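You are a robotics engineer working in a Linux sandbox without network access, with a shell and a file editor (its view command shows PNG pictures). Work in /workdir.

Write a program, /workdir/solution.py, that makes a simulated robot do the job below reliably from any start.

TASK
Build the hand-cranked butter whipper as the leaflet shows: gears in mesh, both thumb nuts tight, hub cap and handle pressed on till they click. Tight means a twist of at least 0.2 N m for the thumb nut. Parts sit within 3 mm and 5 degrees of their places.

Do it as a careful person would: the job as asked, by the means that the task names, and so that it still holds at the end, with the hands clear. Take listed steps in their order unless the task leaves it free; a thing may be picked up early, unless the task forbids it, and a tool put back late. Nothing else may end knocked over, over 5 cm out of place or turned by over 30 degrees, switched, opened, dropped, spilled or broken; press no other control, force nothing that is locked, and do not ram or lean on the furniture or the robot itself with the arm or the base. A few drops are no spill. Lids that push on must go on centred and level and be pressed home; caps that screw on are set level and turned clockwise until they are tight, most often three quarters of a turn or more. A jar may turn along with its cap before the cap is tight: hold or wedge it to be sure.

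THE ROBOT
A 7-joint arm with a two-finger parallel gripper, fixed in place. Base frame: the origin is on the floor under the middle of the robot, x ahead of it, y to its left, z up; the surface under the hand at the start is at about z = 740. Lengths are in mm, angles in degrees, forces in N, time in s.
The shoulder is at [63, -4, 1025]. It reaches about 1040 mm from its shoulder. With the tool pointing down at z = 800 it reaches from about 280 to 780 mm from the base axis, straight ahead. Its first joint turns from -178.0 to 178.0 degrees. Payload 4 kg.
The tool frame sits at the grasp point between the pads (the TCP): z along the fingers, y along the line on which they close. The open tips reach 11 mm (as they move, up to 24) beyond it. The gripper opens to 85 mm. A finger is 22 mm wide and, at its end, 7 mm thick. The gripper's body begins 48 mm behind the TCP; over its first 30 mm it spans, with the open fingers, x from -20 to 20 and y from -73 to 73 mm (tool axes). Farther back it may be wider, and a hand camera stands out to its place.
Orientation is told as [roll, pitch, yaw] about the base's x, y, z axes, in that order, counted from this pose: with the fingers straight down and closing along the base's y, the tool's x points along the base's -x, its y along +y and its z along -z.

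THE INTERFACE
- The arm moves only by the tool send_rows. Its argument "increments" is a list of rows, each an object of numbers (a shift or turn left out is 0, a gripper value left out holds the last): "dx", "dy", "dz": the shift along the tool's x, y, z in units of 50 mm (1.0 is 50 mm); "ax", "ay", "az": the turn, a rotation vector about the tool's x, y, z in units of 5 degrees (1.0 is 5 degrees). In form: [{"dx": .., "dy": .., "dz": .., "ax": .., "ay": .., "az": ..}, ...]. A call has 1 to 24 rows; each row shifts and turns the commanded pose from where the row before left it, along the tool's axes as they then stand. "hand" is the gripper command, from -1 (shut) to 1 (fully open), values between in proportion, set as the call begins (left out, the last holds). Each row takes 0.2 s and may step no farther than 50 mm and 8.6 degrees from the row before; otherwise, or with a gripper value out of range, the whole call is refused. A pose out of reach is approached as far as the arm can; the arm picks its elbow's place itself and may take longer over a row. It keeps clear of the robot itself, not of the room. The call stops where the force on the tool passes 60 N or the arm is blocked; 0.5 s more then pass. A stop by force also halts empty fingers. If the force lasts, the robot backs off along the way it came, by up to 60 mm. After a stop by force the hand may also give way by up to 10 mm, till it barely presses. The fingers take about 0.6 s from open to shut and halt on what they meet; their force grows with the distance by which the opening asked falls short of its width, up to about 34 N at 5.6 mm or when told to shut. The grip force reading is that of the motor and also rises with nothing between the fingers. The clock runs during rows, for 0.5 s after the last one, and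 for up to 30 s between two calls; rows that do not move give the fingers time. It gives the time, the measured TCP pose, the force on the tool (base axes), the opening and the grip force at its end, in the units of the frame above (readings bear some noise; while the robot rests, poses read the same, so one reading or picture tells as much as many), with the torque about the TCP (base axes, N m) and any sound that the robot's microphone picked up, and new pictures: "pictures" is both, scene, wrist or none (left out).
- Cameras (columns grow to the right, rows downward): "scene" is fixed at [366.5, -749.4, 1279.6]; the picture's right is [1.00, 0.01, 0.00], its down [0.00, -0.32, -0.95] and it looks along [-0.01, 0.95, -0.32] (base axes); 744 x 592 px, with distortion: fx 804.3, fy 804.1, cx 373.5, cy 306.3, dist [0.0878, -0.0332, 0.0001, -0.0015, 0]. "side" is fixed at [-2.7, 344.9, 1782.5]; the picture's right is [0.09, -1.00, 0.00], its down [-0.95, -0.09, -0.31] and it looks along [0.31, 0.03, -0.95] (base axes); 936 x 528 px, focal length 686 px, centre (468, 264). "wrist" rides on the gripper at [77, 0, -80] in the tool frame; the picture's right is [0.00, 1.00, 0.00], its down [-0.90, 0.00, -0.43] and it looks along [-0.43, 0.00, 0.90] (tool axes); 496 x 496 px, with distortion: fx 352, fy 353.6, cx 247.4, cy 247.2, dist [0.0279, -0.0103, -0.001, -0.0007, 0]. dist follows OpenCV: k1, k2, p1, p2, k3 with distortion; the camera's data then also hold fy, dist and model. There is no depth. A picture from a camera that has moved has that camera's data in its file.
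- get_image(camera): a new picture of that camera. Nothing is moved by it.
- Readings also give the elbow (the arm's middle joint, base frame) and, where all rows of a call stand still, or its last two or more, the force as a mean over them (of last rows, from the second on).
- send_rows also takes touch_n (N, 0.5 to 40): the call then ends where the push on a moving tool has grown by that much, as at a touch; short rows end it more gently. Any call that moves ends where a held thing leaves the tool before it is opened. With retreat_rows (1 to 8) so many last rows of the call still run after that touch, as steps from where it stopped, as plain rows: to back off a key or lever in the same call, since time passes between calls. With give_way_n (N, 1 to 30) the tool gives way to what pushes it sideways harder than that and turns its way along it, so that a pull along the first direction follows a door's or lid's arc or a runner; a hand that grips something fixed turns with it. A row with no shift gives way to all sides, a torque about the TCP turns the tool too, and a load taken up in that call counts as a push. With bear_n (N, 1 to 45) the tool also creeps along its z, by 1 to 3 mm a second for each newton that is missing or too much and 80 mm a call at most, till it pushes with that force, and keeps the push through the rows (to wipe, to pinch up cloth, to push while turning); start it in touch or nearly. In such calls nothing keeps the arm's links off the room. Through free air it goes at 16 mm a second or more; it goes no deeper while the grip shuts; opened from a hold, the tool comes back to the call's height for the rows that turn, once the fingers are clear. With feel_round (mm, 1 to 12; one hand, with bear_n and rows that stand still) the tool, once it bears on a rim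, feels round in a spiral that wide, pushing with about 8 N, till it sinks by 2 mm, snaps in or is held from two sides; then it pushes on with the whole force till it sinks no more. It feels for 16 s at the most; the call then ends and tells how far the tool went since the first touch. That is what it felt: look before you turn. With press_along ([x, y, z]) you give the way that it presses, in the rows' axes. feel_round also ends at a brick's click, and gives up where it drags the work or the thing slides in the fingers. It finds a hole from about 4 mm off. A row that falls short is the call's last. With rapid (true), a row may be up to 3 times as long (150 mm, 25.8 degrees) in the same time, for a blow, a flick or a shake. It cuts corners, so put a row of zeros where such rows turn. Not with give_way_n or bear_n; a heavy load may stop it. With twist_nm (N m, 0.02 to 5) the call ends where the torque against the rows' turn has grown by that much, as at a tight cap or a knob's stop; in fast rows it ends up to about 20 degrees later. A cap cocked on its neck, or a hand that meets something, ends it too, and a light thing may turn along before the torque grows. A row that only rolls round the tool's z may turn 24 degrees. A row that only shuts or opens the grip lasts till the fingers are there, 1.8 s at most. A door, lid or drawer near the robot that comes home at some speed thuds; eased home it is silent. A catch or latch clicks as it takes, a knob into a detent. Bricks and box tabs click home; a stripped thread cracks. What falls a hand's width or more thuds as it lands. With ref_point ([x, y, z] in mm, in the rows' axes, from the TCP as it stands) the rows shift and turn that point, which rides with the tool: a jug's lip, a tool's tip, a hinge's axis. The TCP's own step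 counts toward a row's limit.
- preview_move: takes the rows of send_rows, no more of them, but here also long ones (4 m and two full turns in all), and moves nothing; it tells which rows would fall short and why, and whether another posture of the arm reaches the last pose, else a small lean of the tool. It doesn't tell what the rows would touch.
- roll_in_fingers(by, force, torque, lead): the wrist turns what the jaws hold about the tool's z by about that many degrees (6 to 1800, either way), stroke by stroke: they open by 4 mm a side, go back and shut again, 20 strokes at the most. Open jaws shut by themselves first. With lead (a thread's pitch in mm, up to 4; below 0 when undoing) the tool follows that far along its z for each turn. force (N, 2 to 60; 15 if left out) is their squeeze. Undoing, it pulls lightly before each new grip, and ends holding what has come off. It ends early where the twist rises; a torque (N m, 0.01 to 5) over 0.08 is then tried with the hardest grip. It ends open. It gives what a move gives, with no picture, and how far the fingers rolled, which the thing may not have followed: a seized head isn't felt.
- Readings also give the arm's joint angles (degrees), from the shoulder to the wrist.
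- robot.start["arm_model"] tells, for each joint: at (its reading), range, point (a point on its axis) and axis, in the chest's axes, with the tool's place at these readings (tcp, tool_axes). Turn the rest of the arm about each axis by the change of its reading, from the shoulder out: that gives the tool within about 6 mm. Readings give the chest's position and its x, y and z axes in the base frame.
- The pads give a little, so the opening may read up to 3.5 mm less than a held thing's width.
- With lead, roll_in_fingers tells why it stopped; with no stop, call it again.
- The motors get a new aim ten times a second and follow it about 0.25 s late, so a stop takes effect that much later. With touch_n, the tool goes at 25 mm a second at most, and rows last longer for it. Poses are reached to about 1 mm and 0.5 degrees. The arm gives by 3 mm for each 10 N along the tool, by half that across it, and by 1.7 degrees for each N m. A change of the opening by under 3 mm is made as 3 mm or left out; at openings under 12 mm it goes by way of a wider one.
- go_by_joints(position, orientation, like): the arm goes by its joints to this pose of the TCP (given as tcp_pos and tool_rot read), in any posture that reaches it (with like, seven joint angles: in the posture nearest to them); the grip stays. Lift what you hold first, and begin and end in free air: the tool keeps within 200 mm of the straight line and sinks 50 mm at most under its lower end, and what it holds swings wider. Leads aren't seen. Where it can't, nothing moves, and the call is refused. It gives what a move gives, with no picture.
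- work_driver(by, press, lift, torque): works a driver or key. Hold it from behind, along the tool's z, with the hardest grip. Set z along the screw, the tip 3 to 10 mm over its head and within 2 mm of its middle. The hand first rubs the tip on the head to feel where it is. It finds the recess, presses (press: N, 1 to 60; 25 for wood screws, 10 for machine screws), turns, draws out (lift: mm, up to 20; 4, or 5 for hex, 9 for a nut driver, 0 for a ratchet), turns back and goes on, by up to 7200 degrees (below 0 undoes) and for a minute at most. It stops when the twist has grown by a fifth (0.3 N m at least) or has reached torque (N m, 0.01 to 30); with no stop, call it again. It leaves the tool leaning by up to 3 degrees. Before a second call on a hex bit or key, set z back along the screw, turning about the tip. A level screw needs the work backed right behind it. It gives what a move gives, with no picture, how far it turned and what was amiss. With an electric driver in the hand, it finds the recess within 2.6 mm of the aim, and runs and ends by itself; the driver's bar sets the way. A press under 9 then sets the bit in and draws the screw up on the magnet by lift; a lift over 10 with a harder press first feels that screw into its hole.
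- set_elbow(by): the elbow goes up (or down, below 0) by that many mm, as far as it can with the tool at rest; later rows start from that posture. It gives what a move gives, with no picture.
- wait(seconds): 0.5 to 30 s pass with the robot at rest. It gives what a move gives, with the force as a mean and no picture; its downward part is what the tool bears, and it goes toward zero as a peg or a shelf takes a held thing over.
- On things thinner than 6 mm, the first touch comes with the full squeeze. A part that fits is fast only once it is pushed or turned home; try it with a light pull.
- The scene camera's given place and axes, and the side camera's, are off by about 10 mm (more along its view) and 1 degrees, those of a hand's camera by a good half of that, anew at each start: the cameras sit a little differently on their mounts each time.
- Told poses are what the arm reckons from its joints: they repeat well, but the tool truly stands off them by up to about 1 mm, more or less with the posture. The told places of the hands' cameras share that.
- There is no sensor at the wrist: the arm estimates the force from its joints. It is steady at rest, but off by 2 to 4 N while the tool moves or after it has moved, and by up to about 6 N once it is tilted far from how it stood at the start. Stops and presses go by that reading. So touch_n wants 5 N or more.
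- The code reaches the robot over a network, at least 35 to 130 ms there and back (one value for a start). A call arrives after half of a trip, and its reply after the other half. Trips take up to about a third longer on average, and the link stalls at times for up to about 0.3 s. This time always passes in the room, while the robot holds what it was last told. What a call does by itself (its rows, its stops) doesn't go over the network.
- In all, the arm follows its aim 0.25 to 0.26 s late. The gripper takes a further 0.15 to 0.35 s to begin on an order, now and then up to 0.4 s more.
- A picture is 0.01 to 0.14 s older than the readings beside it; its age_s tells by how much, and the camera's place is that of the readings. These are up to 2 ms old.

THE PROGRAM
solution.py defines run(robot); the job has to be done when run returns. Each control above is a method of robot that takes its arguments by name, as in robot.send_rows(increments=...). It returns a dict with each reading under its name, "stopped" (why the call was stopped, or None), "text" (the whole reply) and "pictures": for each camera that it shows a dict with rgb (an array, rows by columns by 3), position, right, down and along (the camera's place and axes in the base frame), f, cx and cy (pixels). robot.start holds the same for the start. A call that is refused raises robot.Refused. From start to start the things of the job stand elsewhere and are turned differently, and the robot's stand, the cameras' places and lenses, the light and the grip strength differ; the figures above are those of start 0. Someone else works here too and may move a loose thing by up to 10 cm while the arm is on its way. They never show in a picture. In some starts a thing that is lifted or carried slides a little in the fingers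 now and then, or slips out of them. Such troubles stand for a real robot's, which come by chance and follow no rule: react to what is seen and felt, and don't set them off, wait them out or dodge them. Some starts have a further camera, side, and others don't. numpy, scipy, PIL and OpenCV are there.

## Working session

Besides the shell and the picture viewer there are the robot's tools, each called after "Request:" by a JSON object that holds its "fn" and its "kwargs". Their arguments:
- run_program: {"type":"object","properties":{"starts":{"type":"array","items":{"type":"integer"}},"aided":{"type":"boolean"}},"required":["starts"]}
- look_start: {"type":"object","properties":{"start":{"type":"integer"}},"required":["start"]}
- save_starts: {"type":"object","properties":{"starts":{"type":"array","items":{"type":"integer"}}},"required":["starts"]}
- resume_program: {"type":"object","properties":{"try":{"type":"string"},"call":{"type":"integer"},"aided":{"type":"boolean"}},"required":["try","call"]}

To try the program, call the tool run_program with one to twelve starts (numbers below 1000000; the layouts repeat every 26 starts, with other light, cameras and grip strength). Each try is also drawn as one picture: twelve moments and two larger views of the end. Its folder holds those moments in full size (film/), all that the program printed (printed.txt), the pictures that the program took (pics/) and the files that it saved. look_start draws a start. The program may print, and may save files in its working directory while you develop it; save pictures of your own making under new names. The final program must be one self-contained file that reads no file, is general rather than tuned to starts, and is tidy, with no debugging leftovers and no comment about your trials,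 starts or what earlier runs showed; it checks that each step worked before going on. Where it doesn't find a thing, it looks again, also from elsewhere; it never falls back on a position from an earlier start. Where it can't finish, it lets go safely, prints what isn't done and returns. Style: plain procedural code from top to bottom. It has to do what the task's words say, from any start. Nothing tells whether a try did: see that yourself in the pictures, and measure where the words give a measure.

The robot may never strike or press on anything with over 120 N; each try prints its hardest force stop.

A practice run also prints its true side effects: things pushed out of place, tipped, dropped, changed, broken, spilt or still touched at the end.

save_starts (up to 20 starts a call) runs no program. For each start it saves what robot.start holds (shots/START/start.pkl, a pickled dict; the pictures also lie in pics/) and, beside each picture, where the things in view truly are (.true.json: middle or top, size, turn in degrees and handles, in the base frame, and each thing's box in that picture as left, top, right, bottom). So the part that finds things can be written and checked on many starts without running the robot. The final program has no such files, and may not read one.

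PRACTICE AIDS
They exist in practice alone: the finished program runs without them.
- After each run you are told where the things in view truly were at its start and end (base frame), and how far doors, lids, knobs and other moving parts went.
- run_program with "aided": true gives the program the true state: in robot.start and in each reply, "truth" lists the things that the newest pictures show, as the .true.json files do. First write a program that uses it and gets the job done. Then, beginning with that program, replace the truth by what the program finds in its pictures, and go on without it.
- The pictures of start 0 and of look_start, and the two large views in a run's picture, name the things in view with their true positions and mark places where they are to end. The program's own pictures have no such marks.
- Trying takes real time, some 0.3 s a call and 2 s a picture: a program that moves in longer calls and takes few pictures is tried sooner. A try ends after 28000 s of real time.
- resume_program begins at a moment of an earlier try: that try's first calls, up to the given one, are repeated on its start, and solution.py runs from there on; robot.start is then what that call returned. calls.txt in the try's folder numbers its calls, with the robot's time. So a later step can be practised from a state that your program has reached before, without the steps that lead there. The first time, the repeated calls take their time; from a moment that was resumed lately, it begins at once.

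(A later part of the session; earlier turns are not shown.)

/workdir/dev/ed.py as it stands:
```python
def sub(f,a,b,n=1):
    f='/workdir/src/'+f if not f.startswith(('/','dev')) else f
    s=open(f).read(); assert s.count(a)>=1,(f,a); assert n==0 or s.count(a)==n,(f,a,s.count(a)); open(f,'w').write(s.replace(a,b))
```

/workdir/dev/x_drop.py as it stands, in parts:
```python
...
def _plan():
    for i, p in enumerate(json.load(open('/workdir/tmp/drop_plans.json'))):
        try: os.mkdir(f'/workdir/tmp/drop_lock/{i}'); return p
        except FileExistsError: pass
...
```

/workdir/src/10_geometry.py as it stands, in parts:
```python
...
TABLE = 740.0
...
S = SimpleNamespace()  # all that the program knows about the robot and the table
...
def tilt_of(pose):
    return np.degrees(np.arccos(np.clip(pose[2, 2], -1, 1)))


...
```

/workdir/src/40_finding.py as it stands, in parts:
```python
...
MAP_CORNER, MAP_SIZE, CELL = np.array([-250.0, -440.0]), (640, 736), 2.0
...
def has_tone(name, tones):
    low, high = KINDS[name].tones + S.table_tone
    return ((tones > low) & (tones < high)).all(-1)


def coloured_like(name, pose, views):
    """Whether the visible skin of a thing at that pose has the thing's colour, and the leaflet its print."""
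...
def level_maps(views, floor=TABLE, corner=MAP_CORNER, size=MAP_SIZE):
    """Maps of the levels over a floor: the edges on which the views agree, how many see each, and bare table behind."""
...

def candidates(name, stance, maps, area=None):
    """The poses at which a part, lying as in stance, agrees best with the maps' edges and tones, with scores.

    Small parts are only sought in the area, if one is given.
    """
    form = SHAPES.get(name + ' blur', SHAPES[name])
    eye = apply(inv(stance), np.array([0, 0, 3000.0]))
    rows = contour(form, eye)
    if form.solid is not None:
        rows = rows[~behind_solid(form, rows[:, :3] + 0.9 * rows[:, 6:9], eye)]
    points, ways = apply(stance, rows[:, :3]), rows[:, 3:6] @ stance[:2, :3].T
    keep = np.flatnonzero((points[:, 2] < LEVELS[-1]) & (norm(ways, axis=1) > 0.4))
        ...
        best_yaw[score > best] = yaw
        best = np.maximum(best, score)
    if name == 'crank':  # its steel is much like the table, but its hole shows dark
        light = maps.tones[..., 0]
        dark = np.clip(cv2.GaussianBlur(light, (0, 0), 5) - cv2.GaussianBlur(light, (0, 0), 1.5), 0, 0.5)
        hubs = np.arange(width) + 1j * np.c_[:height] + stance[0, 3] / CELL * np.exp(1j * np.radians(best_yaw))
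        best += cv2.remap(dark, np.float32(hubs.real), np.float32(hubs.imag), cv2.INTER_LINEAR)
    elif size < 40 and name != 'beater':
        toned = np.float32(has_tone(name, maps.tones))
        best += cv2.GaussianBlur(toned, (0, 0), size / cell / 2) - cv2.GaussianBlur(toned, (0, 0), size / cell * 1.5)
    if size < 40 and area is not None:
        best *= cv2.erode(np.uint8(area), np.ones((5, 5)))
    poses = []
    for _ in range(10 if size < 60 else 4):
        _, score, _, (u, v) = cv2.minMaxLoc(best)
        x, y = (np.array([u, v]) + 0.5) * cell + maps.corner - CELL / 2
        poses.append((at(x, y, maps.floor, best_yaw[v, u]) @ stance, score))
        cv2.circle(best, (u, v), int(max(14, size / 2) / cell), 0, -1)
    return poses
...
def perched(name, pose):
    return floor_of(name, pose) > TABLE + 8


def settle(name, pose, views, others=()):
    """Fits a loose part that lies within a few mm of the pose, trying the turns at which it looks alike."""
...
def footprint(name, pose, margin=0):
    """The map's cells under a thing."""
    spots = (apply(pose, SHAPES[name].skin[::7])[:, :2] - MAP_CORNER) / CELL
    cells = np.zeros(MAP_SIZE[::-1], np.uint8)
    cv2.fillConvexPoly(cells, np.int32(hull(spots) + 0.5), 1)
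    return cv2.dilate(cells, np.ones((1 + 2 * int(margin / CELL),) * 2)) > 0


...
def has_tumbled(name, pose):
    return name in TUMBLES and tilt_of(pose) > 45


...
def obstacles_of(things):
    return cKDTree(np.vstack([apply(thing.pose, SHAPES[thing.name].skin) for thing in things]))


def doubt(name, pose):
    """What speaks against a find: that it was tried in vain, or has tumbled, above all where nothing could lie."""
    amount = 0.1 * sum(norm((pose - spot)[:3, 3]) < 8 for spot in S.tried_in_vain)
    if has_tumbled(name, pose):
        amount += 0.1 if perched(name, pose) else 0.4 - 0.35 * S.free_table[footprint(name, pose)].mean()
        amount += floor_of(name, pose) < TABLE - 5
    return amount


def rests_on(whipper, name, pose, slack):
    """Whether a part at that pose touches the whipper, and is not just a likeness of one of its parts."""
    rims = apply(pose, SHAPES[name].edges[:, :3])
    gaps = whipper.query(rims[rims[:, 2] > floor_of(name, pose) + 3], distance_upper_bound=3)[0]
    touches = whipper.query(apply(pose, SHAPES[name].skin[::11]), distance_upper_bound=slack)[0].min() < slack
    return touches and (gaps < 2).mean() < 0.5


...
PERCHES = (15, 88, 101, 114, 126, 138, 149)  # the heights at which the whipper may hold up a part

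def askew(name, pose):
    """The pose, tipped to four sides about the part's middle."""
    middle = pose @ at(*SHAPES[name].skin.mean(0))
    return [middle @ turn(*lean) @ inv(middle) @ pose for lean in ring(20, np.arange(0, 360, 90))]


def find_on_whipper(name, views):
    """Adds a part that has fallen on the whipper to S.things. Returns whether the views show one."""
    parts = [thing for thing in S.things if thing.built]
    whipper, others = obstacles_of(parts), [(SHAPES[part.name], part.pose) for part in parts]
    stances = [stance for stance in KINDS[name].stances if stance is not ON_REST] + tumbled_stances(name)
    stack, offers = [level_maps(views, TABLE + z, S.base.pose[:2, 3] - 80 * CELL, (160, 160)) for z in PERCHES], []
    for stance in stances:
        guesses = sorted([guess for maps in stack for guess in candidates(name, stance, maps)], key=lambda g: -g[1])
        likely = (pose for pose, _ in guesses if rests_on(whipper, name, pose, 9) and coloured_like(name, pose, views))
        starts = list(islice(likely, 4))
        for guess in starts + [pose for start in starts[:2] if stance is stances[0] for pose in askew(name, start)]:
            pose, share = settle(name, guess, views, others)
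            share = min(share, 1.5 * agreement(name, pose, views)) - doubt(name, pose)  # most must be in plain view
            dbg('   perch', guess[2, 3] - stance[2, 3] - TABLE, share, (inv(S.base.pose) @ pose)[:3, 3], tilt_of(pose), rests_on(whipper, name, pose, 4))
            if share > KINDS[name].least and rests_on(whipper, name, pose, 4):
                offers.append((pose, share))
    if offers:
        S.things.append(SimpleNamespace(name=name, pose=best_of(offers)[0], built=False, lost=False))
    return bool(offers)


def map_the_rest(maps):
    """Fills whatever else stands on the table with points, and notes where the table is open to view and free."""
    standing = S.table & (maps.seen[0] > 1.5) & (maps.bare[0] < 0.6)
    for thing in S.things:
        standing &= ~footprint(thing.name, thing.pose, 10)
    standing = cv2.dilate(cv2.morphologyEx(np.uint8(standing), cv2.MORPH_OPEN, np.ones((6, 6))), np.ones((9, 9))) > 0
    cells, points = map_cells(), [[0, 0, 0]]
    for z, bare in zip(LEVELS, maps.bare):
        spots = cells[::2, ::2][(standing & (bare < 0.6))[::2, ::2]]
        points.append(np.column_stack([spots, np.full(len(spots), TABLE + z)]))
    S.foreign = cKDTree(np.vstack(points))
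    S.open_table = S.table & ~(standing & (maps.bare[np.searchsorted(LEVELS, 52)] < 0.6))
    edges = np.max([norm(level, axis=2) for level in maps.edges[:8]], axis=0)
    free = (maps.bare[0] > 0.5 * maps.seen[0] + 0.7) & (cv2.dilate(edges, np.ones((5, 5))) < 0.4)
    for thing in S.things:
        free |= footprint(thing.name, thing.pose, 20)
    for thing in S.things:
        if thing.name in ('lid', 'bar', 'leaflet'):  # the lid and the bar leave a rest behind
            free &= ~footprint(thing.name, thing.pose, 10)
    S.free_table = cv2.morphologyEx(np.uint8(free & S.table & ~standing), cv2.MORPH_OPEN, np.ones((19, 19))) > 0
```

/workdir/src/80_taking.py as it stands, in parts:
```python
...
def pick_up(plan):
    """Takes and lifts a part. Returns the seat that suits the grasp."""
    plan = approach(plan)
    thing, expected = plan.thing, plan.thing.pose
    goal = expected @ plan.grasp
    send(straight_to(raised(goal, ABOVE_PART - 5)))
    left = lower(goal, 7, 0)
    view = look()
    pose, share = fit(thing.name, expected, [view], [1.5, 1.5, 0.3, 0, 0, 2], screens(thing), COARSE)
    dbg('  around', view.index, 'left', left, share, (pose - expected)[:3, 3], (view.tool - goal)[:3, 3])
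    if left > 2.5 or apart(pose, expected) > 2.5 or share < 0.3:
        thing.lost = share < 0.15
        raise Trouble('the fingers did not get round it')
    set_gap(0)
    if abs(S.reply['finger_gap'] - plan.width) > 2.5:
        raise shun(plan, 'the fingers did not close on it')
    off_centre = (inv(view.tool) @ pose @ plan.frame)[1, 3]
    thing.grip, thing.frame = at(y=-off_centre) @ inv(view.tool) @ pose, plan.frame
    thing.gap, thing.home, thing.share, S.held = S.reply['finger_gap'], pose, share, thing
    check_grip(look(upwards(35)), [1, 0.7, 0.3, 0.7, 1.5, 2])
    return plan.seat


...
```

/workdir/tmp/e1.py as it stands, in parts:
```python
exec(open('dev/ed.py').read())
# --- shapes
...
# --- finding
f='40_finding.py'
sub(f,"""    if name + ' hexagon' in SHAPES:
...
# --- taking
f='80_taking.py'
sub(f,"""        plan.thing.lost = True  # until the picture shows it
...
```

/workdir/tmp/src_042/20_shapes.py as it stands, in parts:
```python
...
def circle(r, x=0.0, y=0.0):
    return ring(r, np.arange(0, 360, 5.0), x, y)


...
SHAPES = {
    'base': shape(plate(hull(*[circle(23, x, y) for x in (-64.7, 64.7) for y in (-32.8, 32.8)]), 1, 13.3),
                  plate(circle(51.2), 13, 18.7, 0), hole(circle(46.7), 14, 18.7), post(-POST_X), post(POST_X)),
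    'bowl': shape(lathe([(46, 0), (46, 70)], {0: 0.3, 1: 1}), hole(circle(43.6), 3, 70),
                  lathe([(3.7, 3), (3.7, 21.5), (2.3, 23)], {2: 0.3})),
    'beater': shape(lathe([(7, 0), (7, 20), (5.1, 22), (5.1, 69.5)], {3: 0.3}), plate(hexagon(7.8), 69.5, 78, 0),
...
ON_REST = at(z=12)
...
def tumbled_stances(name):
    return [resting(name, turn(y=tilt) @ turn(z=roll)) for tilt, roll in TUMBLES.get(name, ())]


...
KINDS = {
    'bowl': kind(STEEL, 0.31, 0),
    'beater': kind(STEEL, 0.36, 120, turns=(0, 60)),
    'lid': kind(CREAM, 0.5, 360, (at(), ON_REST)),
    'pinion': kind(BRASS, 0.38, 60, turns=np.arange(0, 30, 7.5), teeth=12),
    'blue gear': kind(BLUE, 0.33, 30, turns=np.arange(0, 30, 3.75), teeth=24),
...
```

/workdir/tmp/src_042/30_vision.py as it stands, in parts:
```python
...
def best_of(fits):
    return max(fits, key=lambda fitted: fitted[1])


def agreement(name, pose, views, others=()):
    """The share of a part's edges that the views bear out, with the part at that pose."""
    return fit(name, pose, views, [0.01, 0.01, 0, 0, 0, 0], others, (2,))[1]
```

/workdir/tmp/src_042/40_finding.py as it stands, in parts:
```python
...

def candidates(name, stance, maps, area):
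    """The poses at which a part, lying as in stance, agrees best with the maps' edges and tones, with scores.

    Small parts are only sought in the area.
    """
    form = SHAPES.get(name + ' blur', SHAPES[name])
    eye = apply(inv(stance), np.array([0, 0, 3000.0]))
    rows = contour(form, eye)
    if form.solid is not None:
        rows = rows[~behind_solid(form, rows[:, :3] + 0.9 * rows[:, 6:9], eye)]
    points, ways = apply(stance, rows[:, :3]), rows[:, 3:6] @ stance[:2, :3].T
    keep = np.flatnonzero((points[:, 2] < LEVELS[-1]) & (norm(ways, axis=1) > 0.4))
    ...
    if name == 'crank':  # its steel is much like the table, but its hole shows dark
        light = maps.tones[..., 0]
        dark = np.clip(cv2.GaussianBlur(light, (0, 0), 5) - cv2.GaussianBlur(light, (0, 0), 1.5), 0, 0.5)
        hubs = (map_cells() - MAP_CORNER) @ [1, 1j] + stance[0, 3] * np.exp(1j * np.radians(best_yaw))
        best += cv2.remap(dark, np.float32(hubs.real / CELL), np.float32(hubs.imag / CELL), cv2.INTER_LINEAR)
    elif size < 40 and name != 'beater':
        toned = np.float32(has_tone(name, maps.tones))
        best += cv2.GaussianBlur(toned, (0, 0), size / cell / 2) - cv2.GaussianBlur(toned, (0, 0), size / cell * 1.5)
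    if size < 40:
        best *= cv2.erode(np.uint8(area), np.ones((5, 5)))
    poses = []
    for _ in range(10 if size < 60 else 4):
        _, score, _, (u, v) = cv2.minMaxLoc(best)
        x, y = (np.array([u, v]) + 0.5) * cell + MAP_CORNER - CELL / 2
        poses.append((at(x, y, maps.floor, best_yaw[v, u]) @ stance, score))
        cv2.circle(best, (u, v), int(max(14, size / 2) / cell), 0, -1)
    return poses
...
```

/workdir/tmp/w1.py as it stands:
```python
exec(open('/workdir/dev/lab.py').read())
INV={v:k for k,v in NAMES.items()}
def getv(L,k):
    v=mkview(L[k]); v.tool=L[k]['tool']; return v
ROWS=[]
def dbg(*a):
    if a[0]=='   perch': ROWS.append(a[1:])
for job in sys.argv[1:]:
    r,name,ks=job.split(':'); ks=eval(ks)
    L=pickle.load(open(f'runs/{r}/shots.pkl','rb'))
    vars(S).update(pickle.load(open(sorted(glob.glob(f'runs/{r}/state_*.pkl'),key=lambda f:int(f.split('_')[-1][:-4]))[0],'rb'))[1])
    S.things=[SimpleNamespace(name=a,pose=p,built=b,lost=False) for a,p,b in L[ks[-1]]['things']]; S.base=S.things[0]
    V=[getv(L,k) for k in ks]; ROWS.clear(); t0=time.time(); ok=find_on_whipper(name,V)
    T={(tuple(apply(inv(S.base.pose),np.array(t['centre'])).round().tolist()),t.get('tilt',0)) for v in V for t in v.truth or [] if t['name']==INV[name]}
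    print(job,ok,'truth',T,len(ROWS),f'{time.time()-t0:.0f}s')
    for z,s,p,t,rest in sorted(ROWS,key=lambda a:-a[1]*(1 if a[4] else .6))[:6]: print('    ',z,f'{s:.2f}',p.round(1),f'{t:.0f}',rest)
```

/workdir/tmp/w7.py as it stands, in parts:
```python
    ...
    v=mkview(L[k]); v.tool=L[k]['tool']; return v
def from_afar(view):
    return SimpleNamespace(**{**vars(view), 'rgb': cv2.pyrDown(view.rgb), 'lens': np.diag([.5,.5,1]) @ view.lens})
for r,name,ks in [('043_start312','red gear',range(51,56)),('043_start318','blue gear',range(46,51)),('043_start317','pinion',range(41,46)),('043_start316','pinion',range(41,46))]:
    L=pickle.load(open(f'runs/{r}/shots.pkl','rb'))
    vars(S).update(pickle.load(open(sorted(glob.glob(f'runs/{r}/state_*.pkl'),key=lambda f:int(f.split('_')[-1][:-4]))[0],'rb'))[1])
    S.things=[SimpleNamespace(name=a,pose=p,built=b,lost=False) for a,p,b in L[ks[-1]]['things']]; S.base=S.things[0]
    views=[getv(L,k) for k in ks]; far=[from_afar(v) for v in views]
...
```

```bash
cd /workdir && python - <<'E'
exec(open('dev/ed.py').read())
F='40_finding.py'
s=open('src/'+F).read()
a=s.index('def find_on_whipper'); b=s.index('def map_the_rest')
s=s[:a]+'''def find_on_whipper(name, views):
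    """Adds a part that has fallen on the whipper to S.things. Returns whether the views show one."""
    parts, views = [thing for thing in S.things if thing.built], [from_afar(view) for view in views]
    whipper, others = obstacles_of(parts), [(SHAPES[part.name], part.pose) for part in parts]
    stances = [stance for stance in KINDS[name].stances if stance is not ON_REST]
    stack = [level_maps(views, TABLE + z, S.base.pose[:2, 3] - 80 * CELL, (160, 160)) for z in PERCHES]
    area, offers = cv2.circle(np.zeros((160, 160), np.uint8), (80, 80), 54, 1, -1), []
    for stance in stances + tumbled_stances(name) * (not KINDS[name].teeth):
        guesses = sorted([found for maps in stack for found in candidates(name, stance, maps, area)],
                         key=lambda found: -found[1])
        likely = (pose for pose, _ in guesses if rests_on(whipper, name, pose, 9) and coloured_like(name, pose, views))
        fits = [settle(name, pose, views, others) for pose in islice(likely, 4 + 4 * (stance is stances[0]))]
        for pose, _ in sorted(fits, key=lambda fitted: -fitted[1])[:3 * (stance is stances[0])]:
            fits += [settle(name, start, views, others) for start in askew(name, pose)]
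        for pose, share in fits:
            share = min(share, 1.5 * agreement(name, pose, views)) - doubt(name, pose)  # most must be in plain view
            dbg('   perch', 0, share, (inv(S.base.pose) @ pose)[:3, 3], tilt_of(pose), rests_on(whipper, name, pose, 4))
            if share > KINDS[name].least and rests_on(whipper, name, pose, 4):
                offers.append((pose, share))
    if offers:
        S.things.append(SimpleNamespace(name=name, pose=best_of(offers)[0], built=False, lost=False))
    return bool(offers)


'''+s[b:]
open('src/'+F,'w').write(s)
sub(F,'''def askew(name, pose):''','''def from_afar(view):
    """The view at half its resolution."""
    return SimpleNamespace(**{**vars(view), 'rgb': cv2.pyrDown(view.rgb), 'lens': np.diag([0.5, 0.5, 1]) @ view.lens})


def askew(name, pose):''')
sub(F,'def candidates(name, stance, maps, area=None):','def candidates(name, stance, maps, area):')
sub(F,'only sought in the area, if one is given.','only sought in the area.')
sub(F,'if size < 40 and area is not None:','if size < 40:')
sub(F,'''        toned = np.float32(has_tone(name, maps.tones))
''','''        toned = np.float32(has_tone(name, maps.tones) & ~(has_tone('lid', maps.tones) & (maps.floor > TABLE)))
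''')
sub(F,'''0.1 if perched(name, pose) else 0.4 - 0.35 * S.free_table[footprint(name, pose)].mean()''','''0.1 if perched(name, pose) else 1.05 - S.free_table[footprint(name, pose)].mean()''')
E
sed -i 's/)\[:6\]: print/)[:3]: print/' tmp/w1.py
(timeout 570 python tmp/w1.py "043_start312:red gear:range(51,56)" "043_start318:blue gear:range(46,51)" "043_start317:pinion:range(41,46)" "043_start316:pinion:range(41,46)" "042_start303:cap:range(77,82)" "042_start303:cap:range(89,94)" "042_start306:crank:range(71,76)" "042_start306:crank:range(83,88)" "042_start308:bowl:range(33,38)" "042_start308:beater:range(55,60)" "043_start315:bowl:range(26,31)" > tmp/o1.txt 2>&1 & timeout 570 python tmp/w1.py "042_start308:lid:range(84,89)" "042_start304:sleeve:range(96,101)" "042_start304:sleeve:range(56,61)" "042_start311:nut:range(78,83)" "042_start311:cap:range(78,83)" "042_start311:crank:range(78,83)" "042_start311:handle:range(78,83)" "042_start304:bar:range(56,61)" "042_start308:lid:range(55,60)" "042_start308:beater:range(33,38)" "042_start308:pinion:range(55,60)" "043_start318:red gear:range(46,51)"  > tmp/o2.txt 2>&1; wait); cat tmp/o1.txt tmp/o2.txt
```

```text
043_start312:red gear:range(51,56) True truth {((21.0, -1.0, 130.0), 0)} 20 14s
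     0 0.78 [ 22.7  -0.  102.6] 0 True
     0 0.78 [ 22.7   0.1 102.7] 1 True
     0 0.68 [ 22.7   0.8 102.5] 6 True
043_start318:blue gear:range(46,51) True truth {((-28.0, 30.0, 102.0), 0)} 20 21s
     0 0.79 [-28.3  30.7  89.7] 0 True
     0 0.58 [-26.   29.3  91.4] 7 True
     0 0.52 [-27.3  29.6  93.8] 13 True
043_start317:pinion:range(41,46) True truth {((-1.0, -0.0, 95.0), 0)} 20 9s
     0 0.71 [-0.5 -0.5 89.8] 1 True
     0 0.71 [-0.2 -0.6 89.9] 1 True
     0 0.70 [ 0.6 -1.2 90. ] 6 True
043_start316:pinion:range(41,46) True truth {((-0.0, -6.0, 102.0), 30)} 20 9s
     0 0.79 [-0.1 -4.4 96.5] 30 True
     0 0.79 [-0.  -4.4 96.5] 29 True
     0 0.74 [ 0.7 -5.4 96. ] 23 True
042_start303:cap:range(77,82) True truth {((40.0, -4.0, 155.0), 6)} 23 7s
     0 0.79 [ 38.5  -4.5 149. ] 5 True
     0 0.76 [ 38.9  -3.9 149. ] 7 True
     0 0.76 [ 38.   -3.8 149.3] 10 True
042_start303:cap:range(89,94) True truth {((24.0, 2.0, 157.0), 2)} 18 7s
     0 0.75 [ 23.4   0.8 152.1] 3 True
     0 0.71 [ 24.1   1.6 152.2] 8 True
     0 0.67 [ 24.3   0.1 152.1] 7 True
042_start306:crank:range(71,76) True truth {((48.0, 4.0, 152.0), 18)} 20 6s
     0 0.77 [ 22.4   0.1 144.9] 19 True
     0 0.77 [ 22.4   0.1 144.9] 19 True
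     0 0.77 [ 22.4   0.3 144.8] 18 True
042_start306:crank:range(83,88) True truth {((49.0, 11.0, 150.0), 26)} 20 7s
     0 0.74 [ 24.    1.6 146.7] 26 True
     0 0.74 [ 24.    1.5 146.8] 26 True
     0 0.74 [ 23.9   1.7 146.7] 25 True
042_start308:bowl:range(33,38) True truth {((1.0, -0.0, 49.0), 0)} 20 5s
     0 0.80 [ 0.8  0.3 13.7] 1 True
     0 0.49 [14.4 12.8 16.1] 21 True
     0 0.48 [ 13.8 -13.2  16.7] 20 True
042_start308:beater:range(55,60) True truth {((-4.0, 1.0, 60.0), 0)} 28 20s
     0 0.69 [-0.2 -0.4 19.7] 0 True
     0 0.60 [ 1.5  3.6 21.1] 8 True
     0 0.59 [-1.1 -4.1 20.3] 7 True
043_start315:bowl:range(26,31) False truth {((-1.0, -10.0, 60.0), 89)} 20 9s
     0 0.25 [ -1.2 -11.5  17.4] 0 True
     0 0.24 [-1.7  3.8 11.4] 14 True
     0 0.23 [-4.6  0.4 19.3] 20 True
042_start308:lid:range(84,89) True truth {((1.0, 1.0, 104.0), 0)} 32 18s
     0 0.88 [ 0.4  0.9 84.2] 0 True
     0 0.88 [ 0.4  0.9 84.2] 0 True
     0 0.88 [ 0.4  0.9 84.2] 0 True
042_start304:sleeve:range(96,101) True truth {((-126.0, 89.0, 9.0), 90), ((-67.0, 0.0, 103.0), 0)} 22 7s
     0 0.82 [-68.5  -0.5  89.9] 0 True
     0 0.82 [-68.3  -0.5  90.2] 0 True
     0 0.58 [-67.1  -1.2  91.6] 13 True
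042_start304:sleeve:range(56,61) False truth {((175.0, 218.0, 13.0), 0), ((-125.0, 89.0, 9.0), 90)} 11 4s
     0 0.16 [-51.7 -52.8  11. ] 19 True
     0 0.16 [-51.3 -59.8  11.6] 20 True
     0 0.14 [-102.8  -58.8   22.9] 94 True
042_start311:nut:range(78,83) False truth {((46.0, -118.0, 14.0), 90), ((-193.0, -13.0, 6.0), 180)} 28 8s
     0 0.30 [ 13.1 -18.4 132.9] 21 True
     0 0.29 [ 11.8 -19.6 134.9] 4 True
     0 0.28 [ 25.  -10.5 148.1] 20 True
042_start311:cap:range(78,83) False truth {((255.0, -120.0, 6.0), 0)} 17 6s
     0 0.41 [ 65.4  -6.4 115.9] 21 True
     0 0.38 [ 65.2  -3.  119. ] 20 True
     0 0.38 [ 67.4  -3.3 117.8] 18 True
042_start311:crank:range(78,83) True truth {((-194.0, 92.0, 13.0), 0)} 20 7s
     0 0.42 [ -6.9  24.6 101.3] 6 True
     0 0.40 [ 19.1  -1.  114.7] 17 True
     0 0.37 [ 22.5   0.2 102.7] 2 True
042_start311:handle:range(78,83) True truth {((150.0, -178.0, 13.0), 90)} 13 6s
     0 0.51 [73.2  4.8 93.5] 14 True
     0 0.49 [62.3  5.7 96.9] 19 True
     0 0.48 [72.5 -4.2 94.4] 12 True
042_start304:bar:range(56,61) False truth {((-103.0, 309.0, 15.0), 0)} 20 7s
     0 0.32 [-93.3  15.7 100.3] 20 True
     0 0.31 [-94.4  16.   94.4] 7 True
     0 0.29 [-101.7   23.6   88.4] 10 True
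042_start308:lid:range(55,60) False truth {((-15.0, 212.0, 32.0), 0)} 26 8s
     0 0.35 [123.  -21.5 102.8] 23 True
     0 0.34 [117.1 -20.  104.1] 15 True
     0 0.34 [118.9 -20.7 101.5] 3 True
042_start308:beater:range(33,38) False truth {((-192.0, 160.0, 40.0), 0)} 28 13s
     0 0.29 [51.3 -0.9 81.1] 1 True
     0 0.28 [73.3 -4.4 86.9] 2 True
     0 0.28 [65.2 -2.9 83.9] 14 True
042_start308:pinion:range(55,60) False truth {((-149.0, -140.0, 5.0), 0)} 19 5s
     0 0.36 [-30.1  21.8  16.4] 20 True
     0 0.33 [-32.   24.3  15.2] 1 True
     0 0.33 [-30.3  26.2  16.6] 21 True
043_start318:red gear:range(46,51) False truth {((112.0, 123.0, 27.0), 0)} 0 2s
```

```bash
cd /workdir && python - <<'E'
exec(open('dev/ed.py').read())
sub('40_finding.py',"            if share > KINDS[name].least and rests_on(whipper, name, pose, 4):","            if share > 0.55 and rests_on(whipper, name, pose, 4):")
sub('40_finding.py',"            dbg('   perch', 0, share, (inv(S.base.pose) @ pose)[:3, 3], tilt_of(pose), rests_on(whipper, name, pose, 4))\n","            dbg('   perch', 0, share, (inv(S.base.pose) @ pose)[:3, 3], tilt_of(pose), rests_on(whipper, name, pose, 4))\n")
sub('80_taking.py',"        thing.lost = share < 0.15\n","        thing.lost = share < 0.15 or has_tumbled(thing.name, expected)\n")
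import json
P=[dict(parts=['pinion','blue gear'],last=4,times=2,**{'from':.6}),dict(parts=['red gear'],last=5,times=3,**{'from':.5}),dict(parts=['pinion'],last=3,times=3,**{'from':.7}),
dict(parts=['bar'],last=8,times=3,**{'from':.6}),dict(parts=['sleeve'],last=7,times=2,**{'from':.6}),dict(parts=['blue gear','red gear'],last=5,times=2,**{'from':.3}),dict(parts=['bowl','lid'],last=2,times=2,**{'from':.2}),dict(parts=['blue gear'],last=4,times=3,**{'from':.6})]
json.dump(P,open('tmp/drop_plans.json','w'))
E
rm -rf tmp/drop_lock/*; dev/build.sh dev/x_drop.py
```

```text
1924 solution.py
```

Request:
{"fn": "run_program", "kwargs": {"starts": [320,321,322,323,324,325,326,327], "aided": true}}

```text
start 320: the program ran to its end; ended at 590 s after 211 calls; force stops 0; side effects: none; picture: runs/044_start320/film.png
truly, at the start (base frame, mm): whipper base middle [316.0, 561.0, 807.0], turned -52.0 degrees; whipper bowl middle [104.0, 550.0, 775.0], turned 101.0 degrees; geared lid middle [-2.0, 702.0, 760.0], turned 44.0 degrees; bridge bar middle [559.0, 361.0, 755.0], turned 45.0 degrees; wire beater middle [215.0, 717.0, 780.0], turned 173.0 degrees; brass pinion middle [557.0, 243.0, 745.0], turned 37.0 degrees; blue double gear middle [463.0, 578.0, 751.0], turned -32.0 degrees; red crank gear middle [518.0, 480.0, 767.0], turned 70.0 degrees; crank arm middle [177.0, 454.0, 753.0], turned -50.0 degrees; black spacer sleeve middle [444.0, 451.0, 753.0], turned -163.0 degrees; black spacer sleeve middle [249.0, 468.0, 753.0], turned 91.0 degrees; thumb nut middle [410.0, 417.0, 746.0], turned 168.0 degrees; thumb nut middle [253.0, 402.0, 746.0], turned -56.0 degrees; black hub cap middle [470.0, 190.0, 746.0], turned -26.0 degrees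; wooden crank handle middle [373.0, 303.0, 753.0], turned 87.0 degrees; copper onion dome middle [541.0, 152.0, 780.0], turned -45.0 degrees
truly, at the end (base frame, mm): whipper base middle [316.0, 561.0, 807.0], turned -52.0 degrees; whipper bowl middle [316.0, 561.0, 789.0], turned 111.0 degrees; geared lid middle [316.0, 562.0, 844.0], turned -52.0 degrees; bridge bar middle [559.0, 361.0, 755.0], turned 45.0 degrees; wire beater middle [320.0, 562.0, 800.0], turned 180.0 degrees; brass pinion middle [316.0, 562.0, 835.0], turned 0.0 degrees; blue double gear middle [347.0, 580.0, 842.0], turned -24.0 degrees; red crank gear middle [330.0, 543.0, 870.0], turned 71.0 degrees; crank arm middle [177.0, 454.0, 753.0], turned -50.0 degrees; black spacer sleeve middle [357.0, 507.0, 843.0], turned 37.0 degrees; black spacer sleeve middle [274.0, 615.0, 843.0], turned 105.0 degrees; thumb nut middle [410.0, 417.0, 746.0], turned 168.0 degrees; thumb nut middle [253.0, 402.0, 746.0], turned -56.0 degrees; black hub cap middle [470.0, 190.0, 746.0], turned -26.0 degrees; wooden crank handle middle [373.0, 303.0, 753.0], turned 87.0 degrees; whipper leaflet middle [496.0, 744.0, 873.0], turned -45.0 degrees
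bowl: it is no longer where it was
sleeve: it slipped out of the fingers
sleeve: it slipped out of the fingers
sleeve: it slipped out of the fingers
sleeve: it slipped out of the fingers
calls 207 pics 119 real 936 clock 590.4

start 321: the program ran to its end; ended at 556 s after 181 calls; force stops 0; side effects: none; picture: runs/044_start321/film.png
truly, at the start (base frame, mm): whipper base middle [438.0, 523.0, 807.0], turned -128.0 degrees; whipper bowl middle [174.0, 531.0, 775.0], turned 78.0 degrees; geared lid middle [242.0, 730.0, 772.0], turned 51.0 degrees; bridge bar middle [699.0, 293.0, 755.0], turned 44.0 degrees; wire beater middle [354.0, 636.0, 780.0], turned 31.0 degrees; brass pinion middle [631.0, 132.0, 745.0], turned -78.0 degrees; blue double gear middle [571.0, 456.0, 751.0], turned 81.0 degrees; red crank gear middle [658.0, 412.0, 767.0], turned -118.0 degrees; crank arm middle [287.0, 431.0, 753.0], turned -6.0 degrees; black spacer sleeve middle [550.0, 182.0, 753.0], turned 75.0 degrees; black spacer sleeve middle [370.0, 420.0, 753.0], turned -123.0 degrees; thumb nut middle [802.0, 290.0, 746.0], turned -56.0 degrees; thumb nut middle [483.0, 340.0, 746.0], turned 19.0 degrees; black hub cap middle [381.0, 282.0, 746.0], turned 166.0 degrees; wooden crank handle middle [574.0, 287.0, 753.0], turned -135.0 degrees; lid rest middle [242.0, 730.0, 746.0], turned -39.0 degrees
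truly, at the end (base frame, mm): whipper base middle [438.0, 523.0, 807.0], turned -128.0 degrees; whipper bowl middle [438.0, 522.0, 789.0], turned 47.0 degrees; geared lid middle [438.0, 523.0, 844.0], turned -128.0 degrees; bridge bar middle [699.0, 293.0, 755.0], turned 44.0 degrees; wire beater middle [436.0, 519.0, 800.0], turned 60.0 degrees; brass pinion middle [438.0, 522.0, 835.0], turned 0.0 degrees; blue double gear middle [464.0, 497.0, 842.0], turned -29.0 degrees; red crank gear middle [424.0, 505.0, 870.0], turned -60.0 degrees; crank arm middle [287.0, 431.0, 753.0], turned -6.0 degrees; black spacer sleeve middle [550.0, 182.0, 753.0], turned 75.0 degrees; black spacer sleeve middle [370.0, 420.0, 753.0], turned -123.0 degrees; thumb nut middle [802.0, 290.0, 746.0], turned -56.0 degrees; thumb nut middle [483.0, 340.0, 746.0], turned 19.0 degrees; black hub cap middle [381.0, 282.0, 746.0], turned 166.0 degrees; wooden crank handle middle [574.0, 287.0, 753.0], turned -135.0 degrees; whipper leaflet middle [666.0, 637.0, 873.0], turned -40.0 degrees
blue gear: it slipped out of the fingers
blue gear: it slipped out of the fingers
red gear: it slipped out of the fingers
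red gear: it slipped out of the fingers
calls 177 pics 98 real 939 clock 556.4

start 322: the program ran to its end; ended at 306 s after 138 calls; force stops 0; side effects: none; picture: runs/044_start322/film.png
truly, at the start (base frame, mm): whipper base middle [276.0, 556.0, 807.0], turned 129.0 degrees; whipper bowl middle [76.0, 611.0, 775.0], turned 41.0 degrees; geared lid middle [-35.0, 770.0, 770.0], turned -170.0 degrees; bridge bar middle [354.0, 407.0, 755.0], turned 33.0 degrees; wire beater middle [392.0, 623.0, 780.0], turned 150.0 degrees; brass pinion middle [447.0, 312.0, 745.0], turned 45.0 degrees; blue double gear middle [195.0, 690.0, 751.0], turned -47.0 degrees; red crank gear middle [518.0, 455.0, 767.0], turned -87.0 degrees; crank arm middle [162.0, 480.0, 753.0], turned -80.0 degrees; black spacer sleeve middle [225.0, 416.0, 753.0], turned -52.0 degrees; black spacer sleeve middle [294.0, 680.0, 753.0], turned 134.0 degrees; thumb nut middle [476.0, 377.0, 746.0], turned 31.0 degrees; thumb nut middle [439.0, 232.0, 746.0], turned 126.0 degrees; black hub cap middle [384.0, 281.0, 746.0], turned -17.0 degrees; wooden crank handle middle [538.0, 336.0, 753.0], turned 10.0 degrees; bar rest middle [354.0, 407.0, 746.0], turned -57.0 degrees
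truly, at the end (base frame, mm): whipper base middle [276.0, 556.0, 807.0], turned 129.0 degrees; whipper bowl middle [282.0, 555.0, 793.0], turned 35.0 degrees; geared lid middle [-35.0, 770.0, 770.0], turned -170.0 degrees; bridge bar middle [354.0, 407.0, 755.0], turned 33.0 degrees; wire beater middle [392.0, 623.0, 780.0], turned 150.0 degrees; brass pinion middle [447.0, 312.0, 745.0], turned 45.0 degrees; blue double gear middle [195.0, 690.0, 751.0], turned -47.0 degrees; red crank gear middle [518.0, 455.0, 767.0], turned -87.0 degrees; crank arm middle [162.0, 480.0, 753.0], turned -80.0 degrees; black spacer sleeve middle [225.0, 416.0, 753.0], turned -52.0 degrees; black spacer sleeve middle [294.0, 680.0, 753.0], turned 134.0 degrees; thumb nut middle [476.0, 377.0, 746.0], turned 31.0 degrees; thumb nut middle [439.0, 232.0, 746.0], turned 126.0 degrees; black hub cap middle [384.0, 281.0, 746.0], turned -17.0 degrees; wooden crank handle middle [538.0, 336.0, 753.0], turned 10.0 degrees; bar rest middle [354.0, 407.0, 746.0], turned -57.0 degrees
bowl: it slipped out of the fingers
bowl: it slipped out of the fingers
bowl: a pose was out of reach
Stopped (the whipper is nowhere to be seen). Not done: bowl, beater, lid, pinion, blue gear, red gear, sleeve, sleeve, bar, nut, nut, crank, cap, handle
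calls 136 pics 122 real 545 clock 306.3

start 323: the program ran to its end; ended at 411 s after 126 calls; force stops 0; side effects: none; picture: runs/044_start323/film.png
truly, at the start (base frame, mm): whipper base middle [334.0, 494.0, 807.0], turned -44.0 degrees; whipper bowl middle [54.0, 541.0, 775.0], turned -94.0 degrees; geared lid middle [153.0, 776.0, 772.0], turned 60.0 degrees; bridge bar middle [630.0, 446.0, 755.0], turned 36.0 degrees; wire beater middle [268.0, 646.0, 780.0], turned -68.0 degrees; brass pinion middle [439.0, 248.0, 745.0], turned 75.0 degrees; blue double gear middle [464.0, 537.0, 751.0], turned -59.0 degrees; red crank gear middle [482.0, 373.0, 767.0], turned 99.0 degrees; crank arm middle [179.0, 606.0, 753.0], turned -23.0 degrees; black spacer sleeve middle [258.0, 391.0, 753.0], turned -47.0 degrees; black spacer sleeve middle [270.0, 321.0, 753.0], turned 21.0 degrees; thumb nut middle [307.0, 385.0, 746.0], turned 47.0 degrees; thumb nut middle [574.0, 304.0, 746.0], turned 112.0 degrees; black hub cap middle [399.0, 296.0, 746.0], turned 122.0 degrees; wooden crank handle middle [703.0, 342.0, 753.0], turned 9.0 degrees; copper onion dome middle [576.0, 117.0, 780.0], turned -45.0 degrees
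truly, at the end (base frame, mm): whipper base middle [334.0, 494.0, 807.0], turned -44.0 degrees; whipper bowl middle [334.0, 495.0, 789.0], turned -108.0 degrees; geared lid middle [334.0, 495.0, 844.0], turned -44.0 degrees; bridge bar middle [630.0, 446.0, 755.0], turned 36.0 degrees; wire beater middle [332.0, 499.0, 800.0], turned -60.0 degrees; brass pinion middle [334.0, 495.0, 835.0], turned 0.0 degrees; blue double gear middle [464.0, 537.0, 751.0], turned -59.0 degrees; red crank gear middle [482.0, 373.0, 767.0], turned 99.0 degrees; crank arm middle [179.0, 606.0, 753.0], turned -23.0 degrees; black spacer sleeve middle [258.0, 391.0, 753.0], turned -47.0 degrees; black spacer sleeve middle [270.0, 321.0, 753.0], turned 21.0 degrees; thumb nut middle [307.0, 385.0, 746.0], turned 47.0 degrees; thumb nut middle [574.0, 304.0, 746.0], turned 112.0 degrees; black hub cap middle [399.0, 296.0, 746.0], turned 122.0 degrees; wooden crank handle middle [703.0, 342.0, 753.0], turned 9.0 degrees; whipper leaflet middle [508.0, 711.0, 873.0], turned -45.0 degrees
pinion: it slipped out of the fingers
pinion: it slipped out of the fingers
pinion: it slipped out of the fingers
calls 123 pics 75 real 731 clock 411.2

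start 324: the program ran to its end; ended at 427 s after 144 calls; force stops 0; side effects: none; picture: runs/044_start324/film.png
truly, at the start (base frame, mm): whipper base middle [500.0, 375.0, 807.0], turned -90.0 degrees; whipper bowl middle [358.0, 608.0, 775.0], turned -101.0 degrees; geared lid middle [541.0, 701.0, 772.0], turned 135.0 degrees; bridge bar middle [532.0, 143.0, 755.0], turned -5.0 degrees; wire beater middle [541.0, 534.0, 780.0], turned 105.0 degrees; brass pinion middle [583.0, 43.0, 745.0], turned 156.0 degrees; blue double gear middle [405.0, 511.0, 751.0], turned -180.0 degrees; red crank gear middle [612.0, 216.0, 767.0], turned 179.0 degrees; crank arm middle [369.0, 242.0, 753.0], turned -78.0 degrees; black spacer sleeve middle [370.0, 387.0, 753.0], turned 36.0 degrees; black spacer sleeve middle [622.0, 308.0, 753.0], turned -50.0 degrees; thumb nut middle [370.0, 152.0, 746.0], turned -17.0 degrees; thumb nut middle [732.0, 111.0, 746.0], turned -157.0 degrees; black hub cap middle [401.0, 102.0, 746.0], turned 68.0 degrees; wooden crank handle middle [370.0, 16.0, 753.0], turned 178.0 degrees; copper onion dome middle [390.0, -75.0, 780.0], turned -90.0 degrees
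truly, at the end (base frame, mm): whipper base middle [500.0, 375.0, 807.0], turned -90.0 degrees; whipper bowl middle [500.0, 376.0, 789.0], turned -101.0 degrees; geared lid middle [500.0, 375.0, 844.0], turned 90.0 degrees; bridge bar middle [532.0, 143.0, 755.0], turned -5.0 degrees; wire beater middle [501.0, 371.0, 800.0], turned 90.0 degrees; brass pinion middle [501.0, 375.0, 835.0], turned -90.0 degrees; blue double gear middle [465.0, 379.0, 842.0], turned 146.0 degrees; red crank gear middle [500.0, 397.0, 870.0], turned -31.0 degrees; crank arm middle [369.0, 242.0, 753.0], turned -78.0 degrees; black spacer sleeve middle [370.0, 387.0, 753.0], turned 36.0 degrees; black spacer sleeve middle [622.0, 308.0, 753.0], turned -50.0 degrees; thumb nut middle [370.0, 152.0, 746.0], turned -17.0 degrees; thumb nut middle [732.0, 111.0, 746.0], turned -157.0 degrees; black hub cap middle [401.0, 102.0, 746.0], turned 68.0 degrees; wooden crank handle middle [370.0, 16.0, 753.0], turned 178.0 degrees; bar rest middle [532.0, 143.0, 746.0], turned -95.0 degrees
red gear: it slipped out of the fingers
red gear: it slipped out of the fingers
red gear: it slipped out of the fingers
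calls 141 pics 80 real 782 clock 426.8

start 325: the program ran to its end; ended at 312 s after 112 calls; force stops 0; side effects: none; picture: runs/044_start325/film.png
truly, at the start (base frame, mm): whipper base middle [336.0, 442.0, 807.0], turned -45.0 degrees; whipper bowl middle [150.0, 454.0, 775.0], turned 143.0 degrees; geared lid middle [181.0, 721.0, 772.0], turned -30.0 degrees; bridge bar middle [560.0, 250.0, 755.0], turned 54.0 degrees; wire beater middle [291.0, 606.0, 780.0], turned -56.0 degrees; brass pinion middle [361.0, 285.0, 745.0], turned -73.0 degrees; blue double gear middle [495.0, 459.0, 751.0], turned -88.0 degrees; red crank gear middle [635.0, 183.0, 767.0], turned -39.0 degrees; crank arm middle [101.0, 604.0, 753.0], turned 158.0 degrees; black spacer sleeve middle [265.0, 382.0, 753.0], turned -166.0 degrees; black spacer sleeve middle [315.0, 224.0, 753.0], turned -85.0 degrees; thumb nut middle [383.0, 533.0, 746.0], turned 91.0 degrees; thumb nut middle [564.0, 368.0, 746.0], turned -150.0 degrees; black hub cap middle [738.0, 336.0, 746.0], turned -113.0 degrees; wooden crank handle middle [452.0, 345.0, 753.0], turned -151.0 degrees
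truly, at the end (base frame, mm): whipper base middle [336.0, 442.0, 807.0], turned -45.0 degrees; whipper bowl middle [206.0, 452.0, 782.0], turned 145.0 degrees; geared lid middle [181.0, 721.0, 772.0], turned -30.0 degrees; bridge bar middle [560.0, 250.0, 755.0], turned 54.0 degrees; wire beater middle [291.0, 606.0, 780.0], turned -56.0 degrees; brass pinion middle [361.0, 285.0, 745.0], turned -73.0 degrees; blue double gear middle [495.0, 459.0, 751.0], turned -88.0 degrees; red crank gear middle [635.0, 183.0, 767.0], turned -39.0 degrees; crank arm middle [101.0, 604.0, 753.0], turned 158.0 degrees; black spacer sleeve middle [265.0, 382.0, 753.0], turned -166.0 degrees; black spacer sleeve middle [315.0, 224.0, 753.0], turned -85.0 degrees; thumb nut middle [383.0, 533.0, 746.0], turned 91.0 degrees; thumb nut middle [564.0, 368.0, 746.0], turned -150.0 degrees; black hub cap middle [738.0, 336.0, 746.0], turned -113.0 degrees; wooden crank handle middle [452.0, 345.0, 753.0], turned -151.0 degrees; lid rest middle [171.0, 714.0, 746.0], turned -34.0 degrees
bowl: it slipped out of the fingers
bowl: it is no longer where it was
bowl: it is no longer where it was
Stopped (the bowl is nowhere to be seen). Not done: bowl, beater, lid, pinion, blue gear, red gear, sleeve, sleeve, bar, nut, nut, crank, cap, handle
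calls 112 pics 102 real 619 clock 312.4

start 326: the program ran to its end; ended at 458 s after 148 calls; force stops 0; side effects: none; picture: runs/044_start326/film.png
truly, at the start (base frame, mm): whipper base middle [443.0, 553.0, 807.0], turned 74.0 degrees; whipper bowl middle [269.0, 644.0, 775.0], turned 44.0 degrees; geared lid middle [127.0, 704.0, 772.0], turned 52.0 degrees; bridge bar middle [639.0, 366.0, 755.0], turned 49.0 degrees; wire beater middle [323.0, 749.0, 780.0], turned -49.0 degrees; brass pinion middle [489.0, 185.0, 745.0], turned 101.0 degrees; blue double gear middle [480.0, 310.0, 751.0], turned -13.0 degrees; red crank gear middle [396.0, 277.0, 767.0], turned -132.0 degrees; crank arm middle [258.0, 455.0, 753.0], turned -6.0 degrees; black spacer sleeve middle [378.0, 429.0, 753.0], turned 174.0 degrees; black spacer sleeve middle [482.0, 403.0, 753.0], turned -59.0 degrees; thumb nut middle [616.0, 265.0, 746.0], turned -47.0 degrees; thumb nut middle [545.0, 269.0, 746.0], turned 8.0 degrees; black hub cap middle [620.0, 476.0, 746.0], turned -134.0 degrees; wooden crank handle middle [567.0, 209.0, 753.0], turned 42.0 degrees; copper onion dome middle [612.0, 152.0, 780.0], turned -45.0 degrees
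truly, at the end (base frame, mm): whipper base middle [443.0, 553.0, 807.0], turned 74.0 degrees; whipper bowl middle [443.0, 553.0, 789.0], turned 30.0 degrees; geared lid middle [443.0, 553.0, 845.0], turned -106.0 degrees; bridge bar middle [639.0, 366.0, 755.0], turned 49.0 degrees; wire beater middle [441.0, 557.0, 800.0], turned -60.0 degrees; brass pinion middle [443.0, 553.0, 836.0], turned -179.0 degrees; blue double gear middle [477.0, 539.0, 842.0], turned -119.0 degrees; red crank gear middle [396.0, 277.0, 767.0], turned -132.0 degrees; crank arm middle [258.0, 455.0, 753.0], turned -6.0 degrees; black spacer sleeve middle [378.0, 429.0, 753.0], turned 174.0 degrees; black spacer sleeve middle [482.0, 403.0, 753.0], turned -59.0 degrees; thumb nut middle [616.0, 265.0, 746.0], turned -47.0 degrees; thumb nut middle [545.0, 269.0, 746.0], turned 8.0 degrees; black hub cap middle [620.0, 476.0, 746.0], turned -134.0 degrees; wooden crank handle middle [567.0, 209.0, 753.0], turned 42.0 degrees; whipper leaflet middle [574.0, 738.0, 873.0], turned -43.0 degrees
bowl: it slipped out of the fingers
blue gear: it slipped out of the fingers
blue gear: it slipped out of the fingers
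blue gear: it slipped out of the fingers
calls 145 pics 86 real 779 clock 458.2

start 327: the program ran to its end; ended at 504 s after 156 calls; force stops 0; side effects: none; picture: runs/044_start327/film.png
truly, at the start (base frame, mm): whipper base middle [352.0, 485.0, 807.0], turned 49.0 degrees; whipper bowl middle [127.0, 528.0, 775.0], turned -52.0 degrees; geared lid middle [-18.0, 605.0, 767.0], turned -114.0 degrees; bridge bar middle [515.0, 315.0, 755.0], turned 22.0 degrees; wire beater middle [224.0, 672.0, 780.0], turned -20.0 degrees; brass pinion middle [284.0, 606.0, 745.0], turned 36.0 degrees; blue double gear middle [358.0, 277.0, 751.0], turned 48.0 degrees; red crank gear middle [428.0, 383.0, 767.0], turned -125.0 degrees; crank arm middle [166.0, 401.0, 753.0], turned 144.0 degrees; black spacer sleeve middle [604.0, 449.0, 753.0], turned 68.0 degrees; black spacer sleeve middle [330.0, 227.0, 753.0], turned 35.0 degrees; thumb nut middle [541.0, 461.0, 746.0], turned -92.0 degrees; thumb nut middle [459.0, 196.0, 746.0], turned 7.0 degrees; black hub cap middle [464.0, 107.0, 746.0], turned -36.0 degrees; wooden crank handle middle [652.0, 255.0, 753.0], turned 98.0 degrees; bar rest middle [515.0, 315.0, 746.0], turned -68.0 degrees
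truly, at the end (base frame, mm): whipper base middle [352.0, 485.0, 807.0], turned 49.0 degrees; whipper bowl middle [352.0, 485.0, 789.0], turned -68.0 degrees; geared lid middle [352.0, 484.0, 845.0], turned -131.0 degrees; bridge bar middle [515.0, 315.0, 755.0], turned 22.0 degrees; wire beater middle [350.0, 488.0, 800.0], turned -60.0 degrees; brass pinion middle [352.0, 484.0, 836.0], turned 119.0 degrees; blue double gear middle [375.0, 457.0, 842.0], turned -52.0 degrees; red crank gear middle [428.0, 383.0, 767.0], turned -125.0 degrees; crank arm middle [166.0, 401.0, 753.0], turned 144.0 degrees; black spacer sleeve middle [604.0, 449.0, 753.0], turned 68.0 degrees; black spacer sleeve middle [330.0, 227.0, 753.0], turned 35.0 degrees; thumb nut middle [541.0, 461.0, 746.0], turned -92.0 degrees; thumb nut middle [459.0, 196.0, 746.0], turned 7.0 degrees; black hub cap middle [464.0, 107.0, 746.0], turned -36.0 degrees; wooden crank handle middle [652.0, 255.0, 753.0], turned 98.0 degrees; whipper leaflet middle [450.0, 716.0, 873.0], turned -44.0 degrees
pinion: it slipped out of the fingers
pinion: it slipped out of the fingers
blue gear: it slipped out of the fingers
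blue gear: it slipped out of the fingers
calls 152 pics 92 real 853 clock 504.4
```

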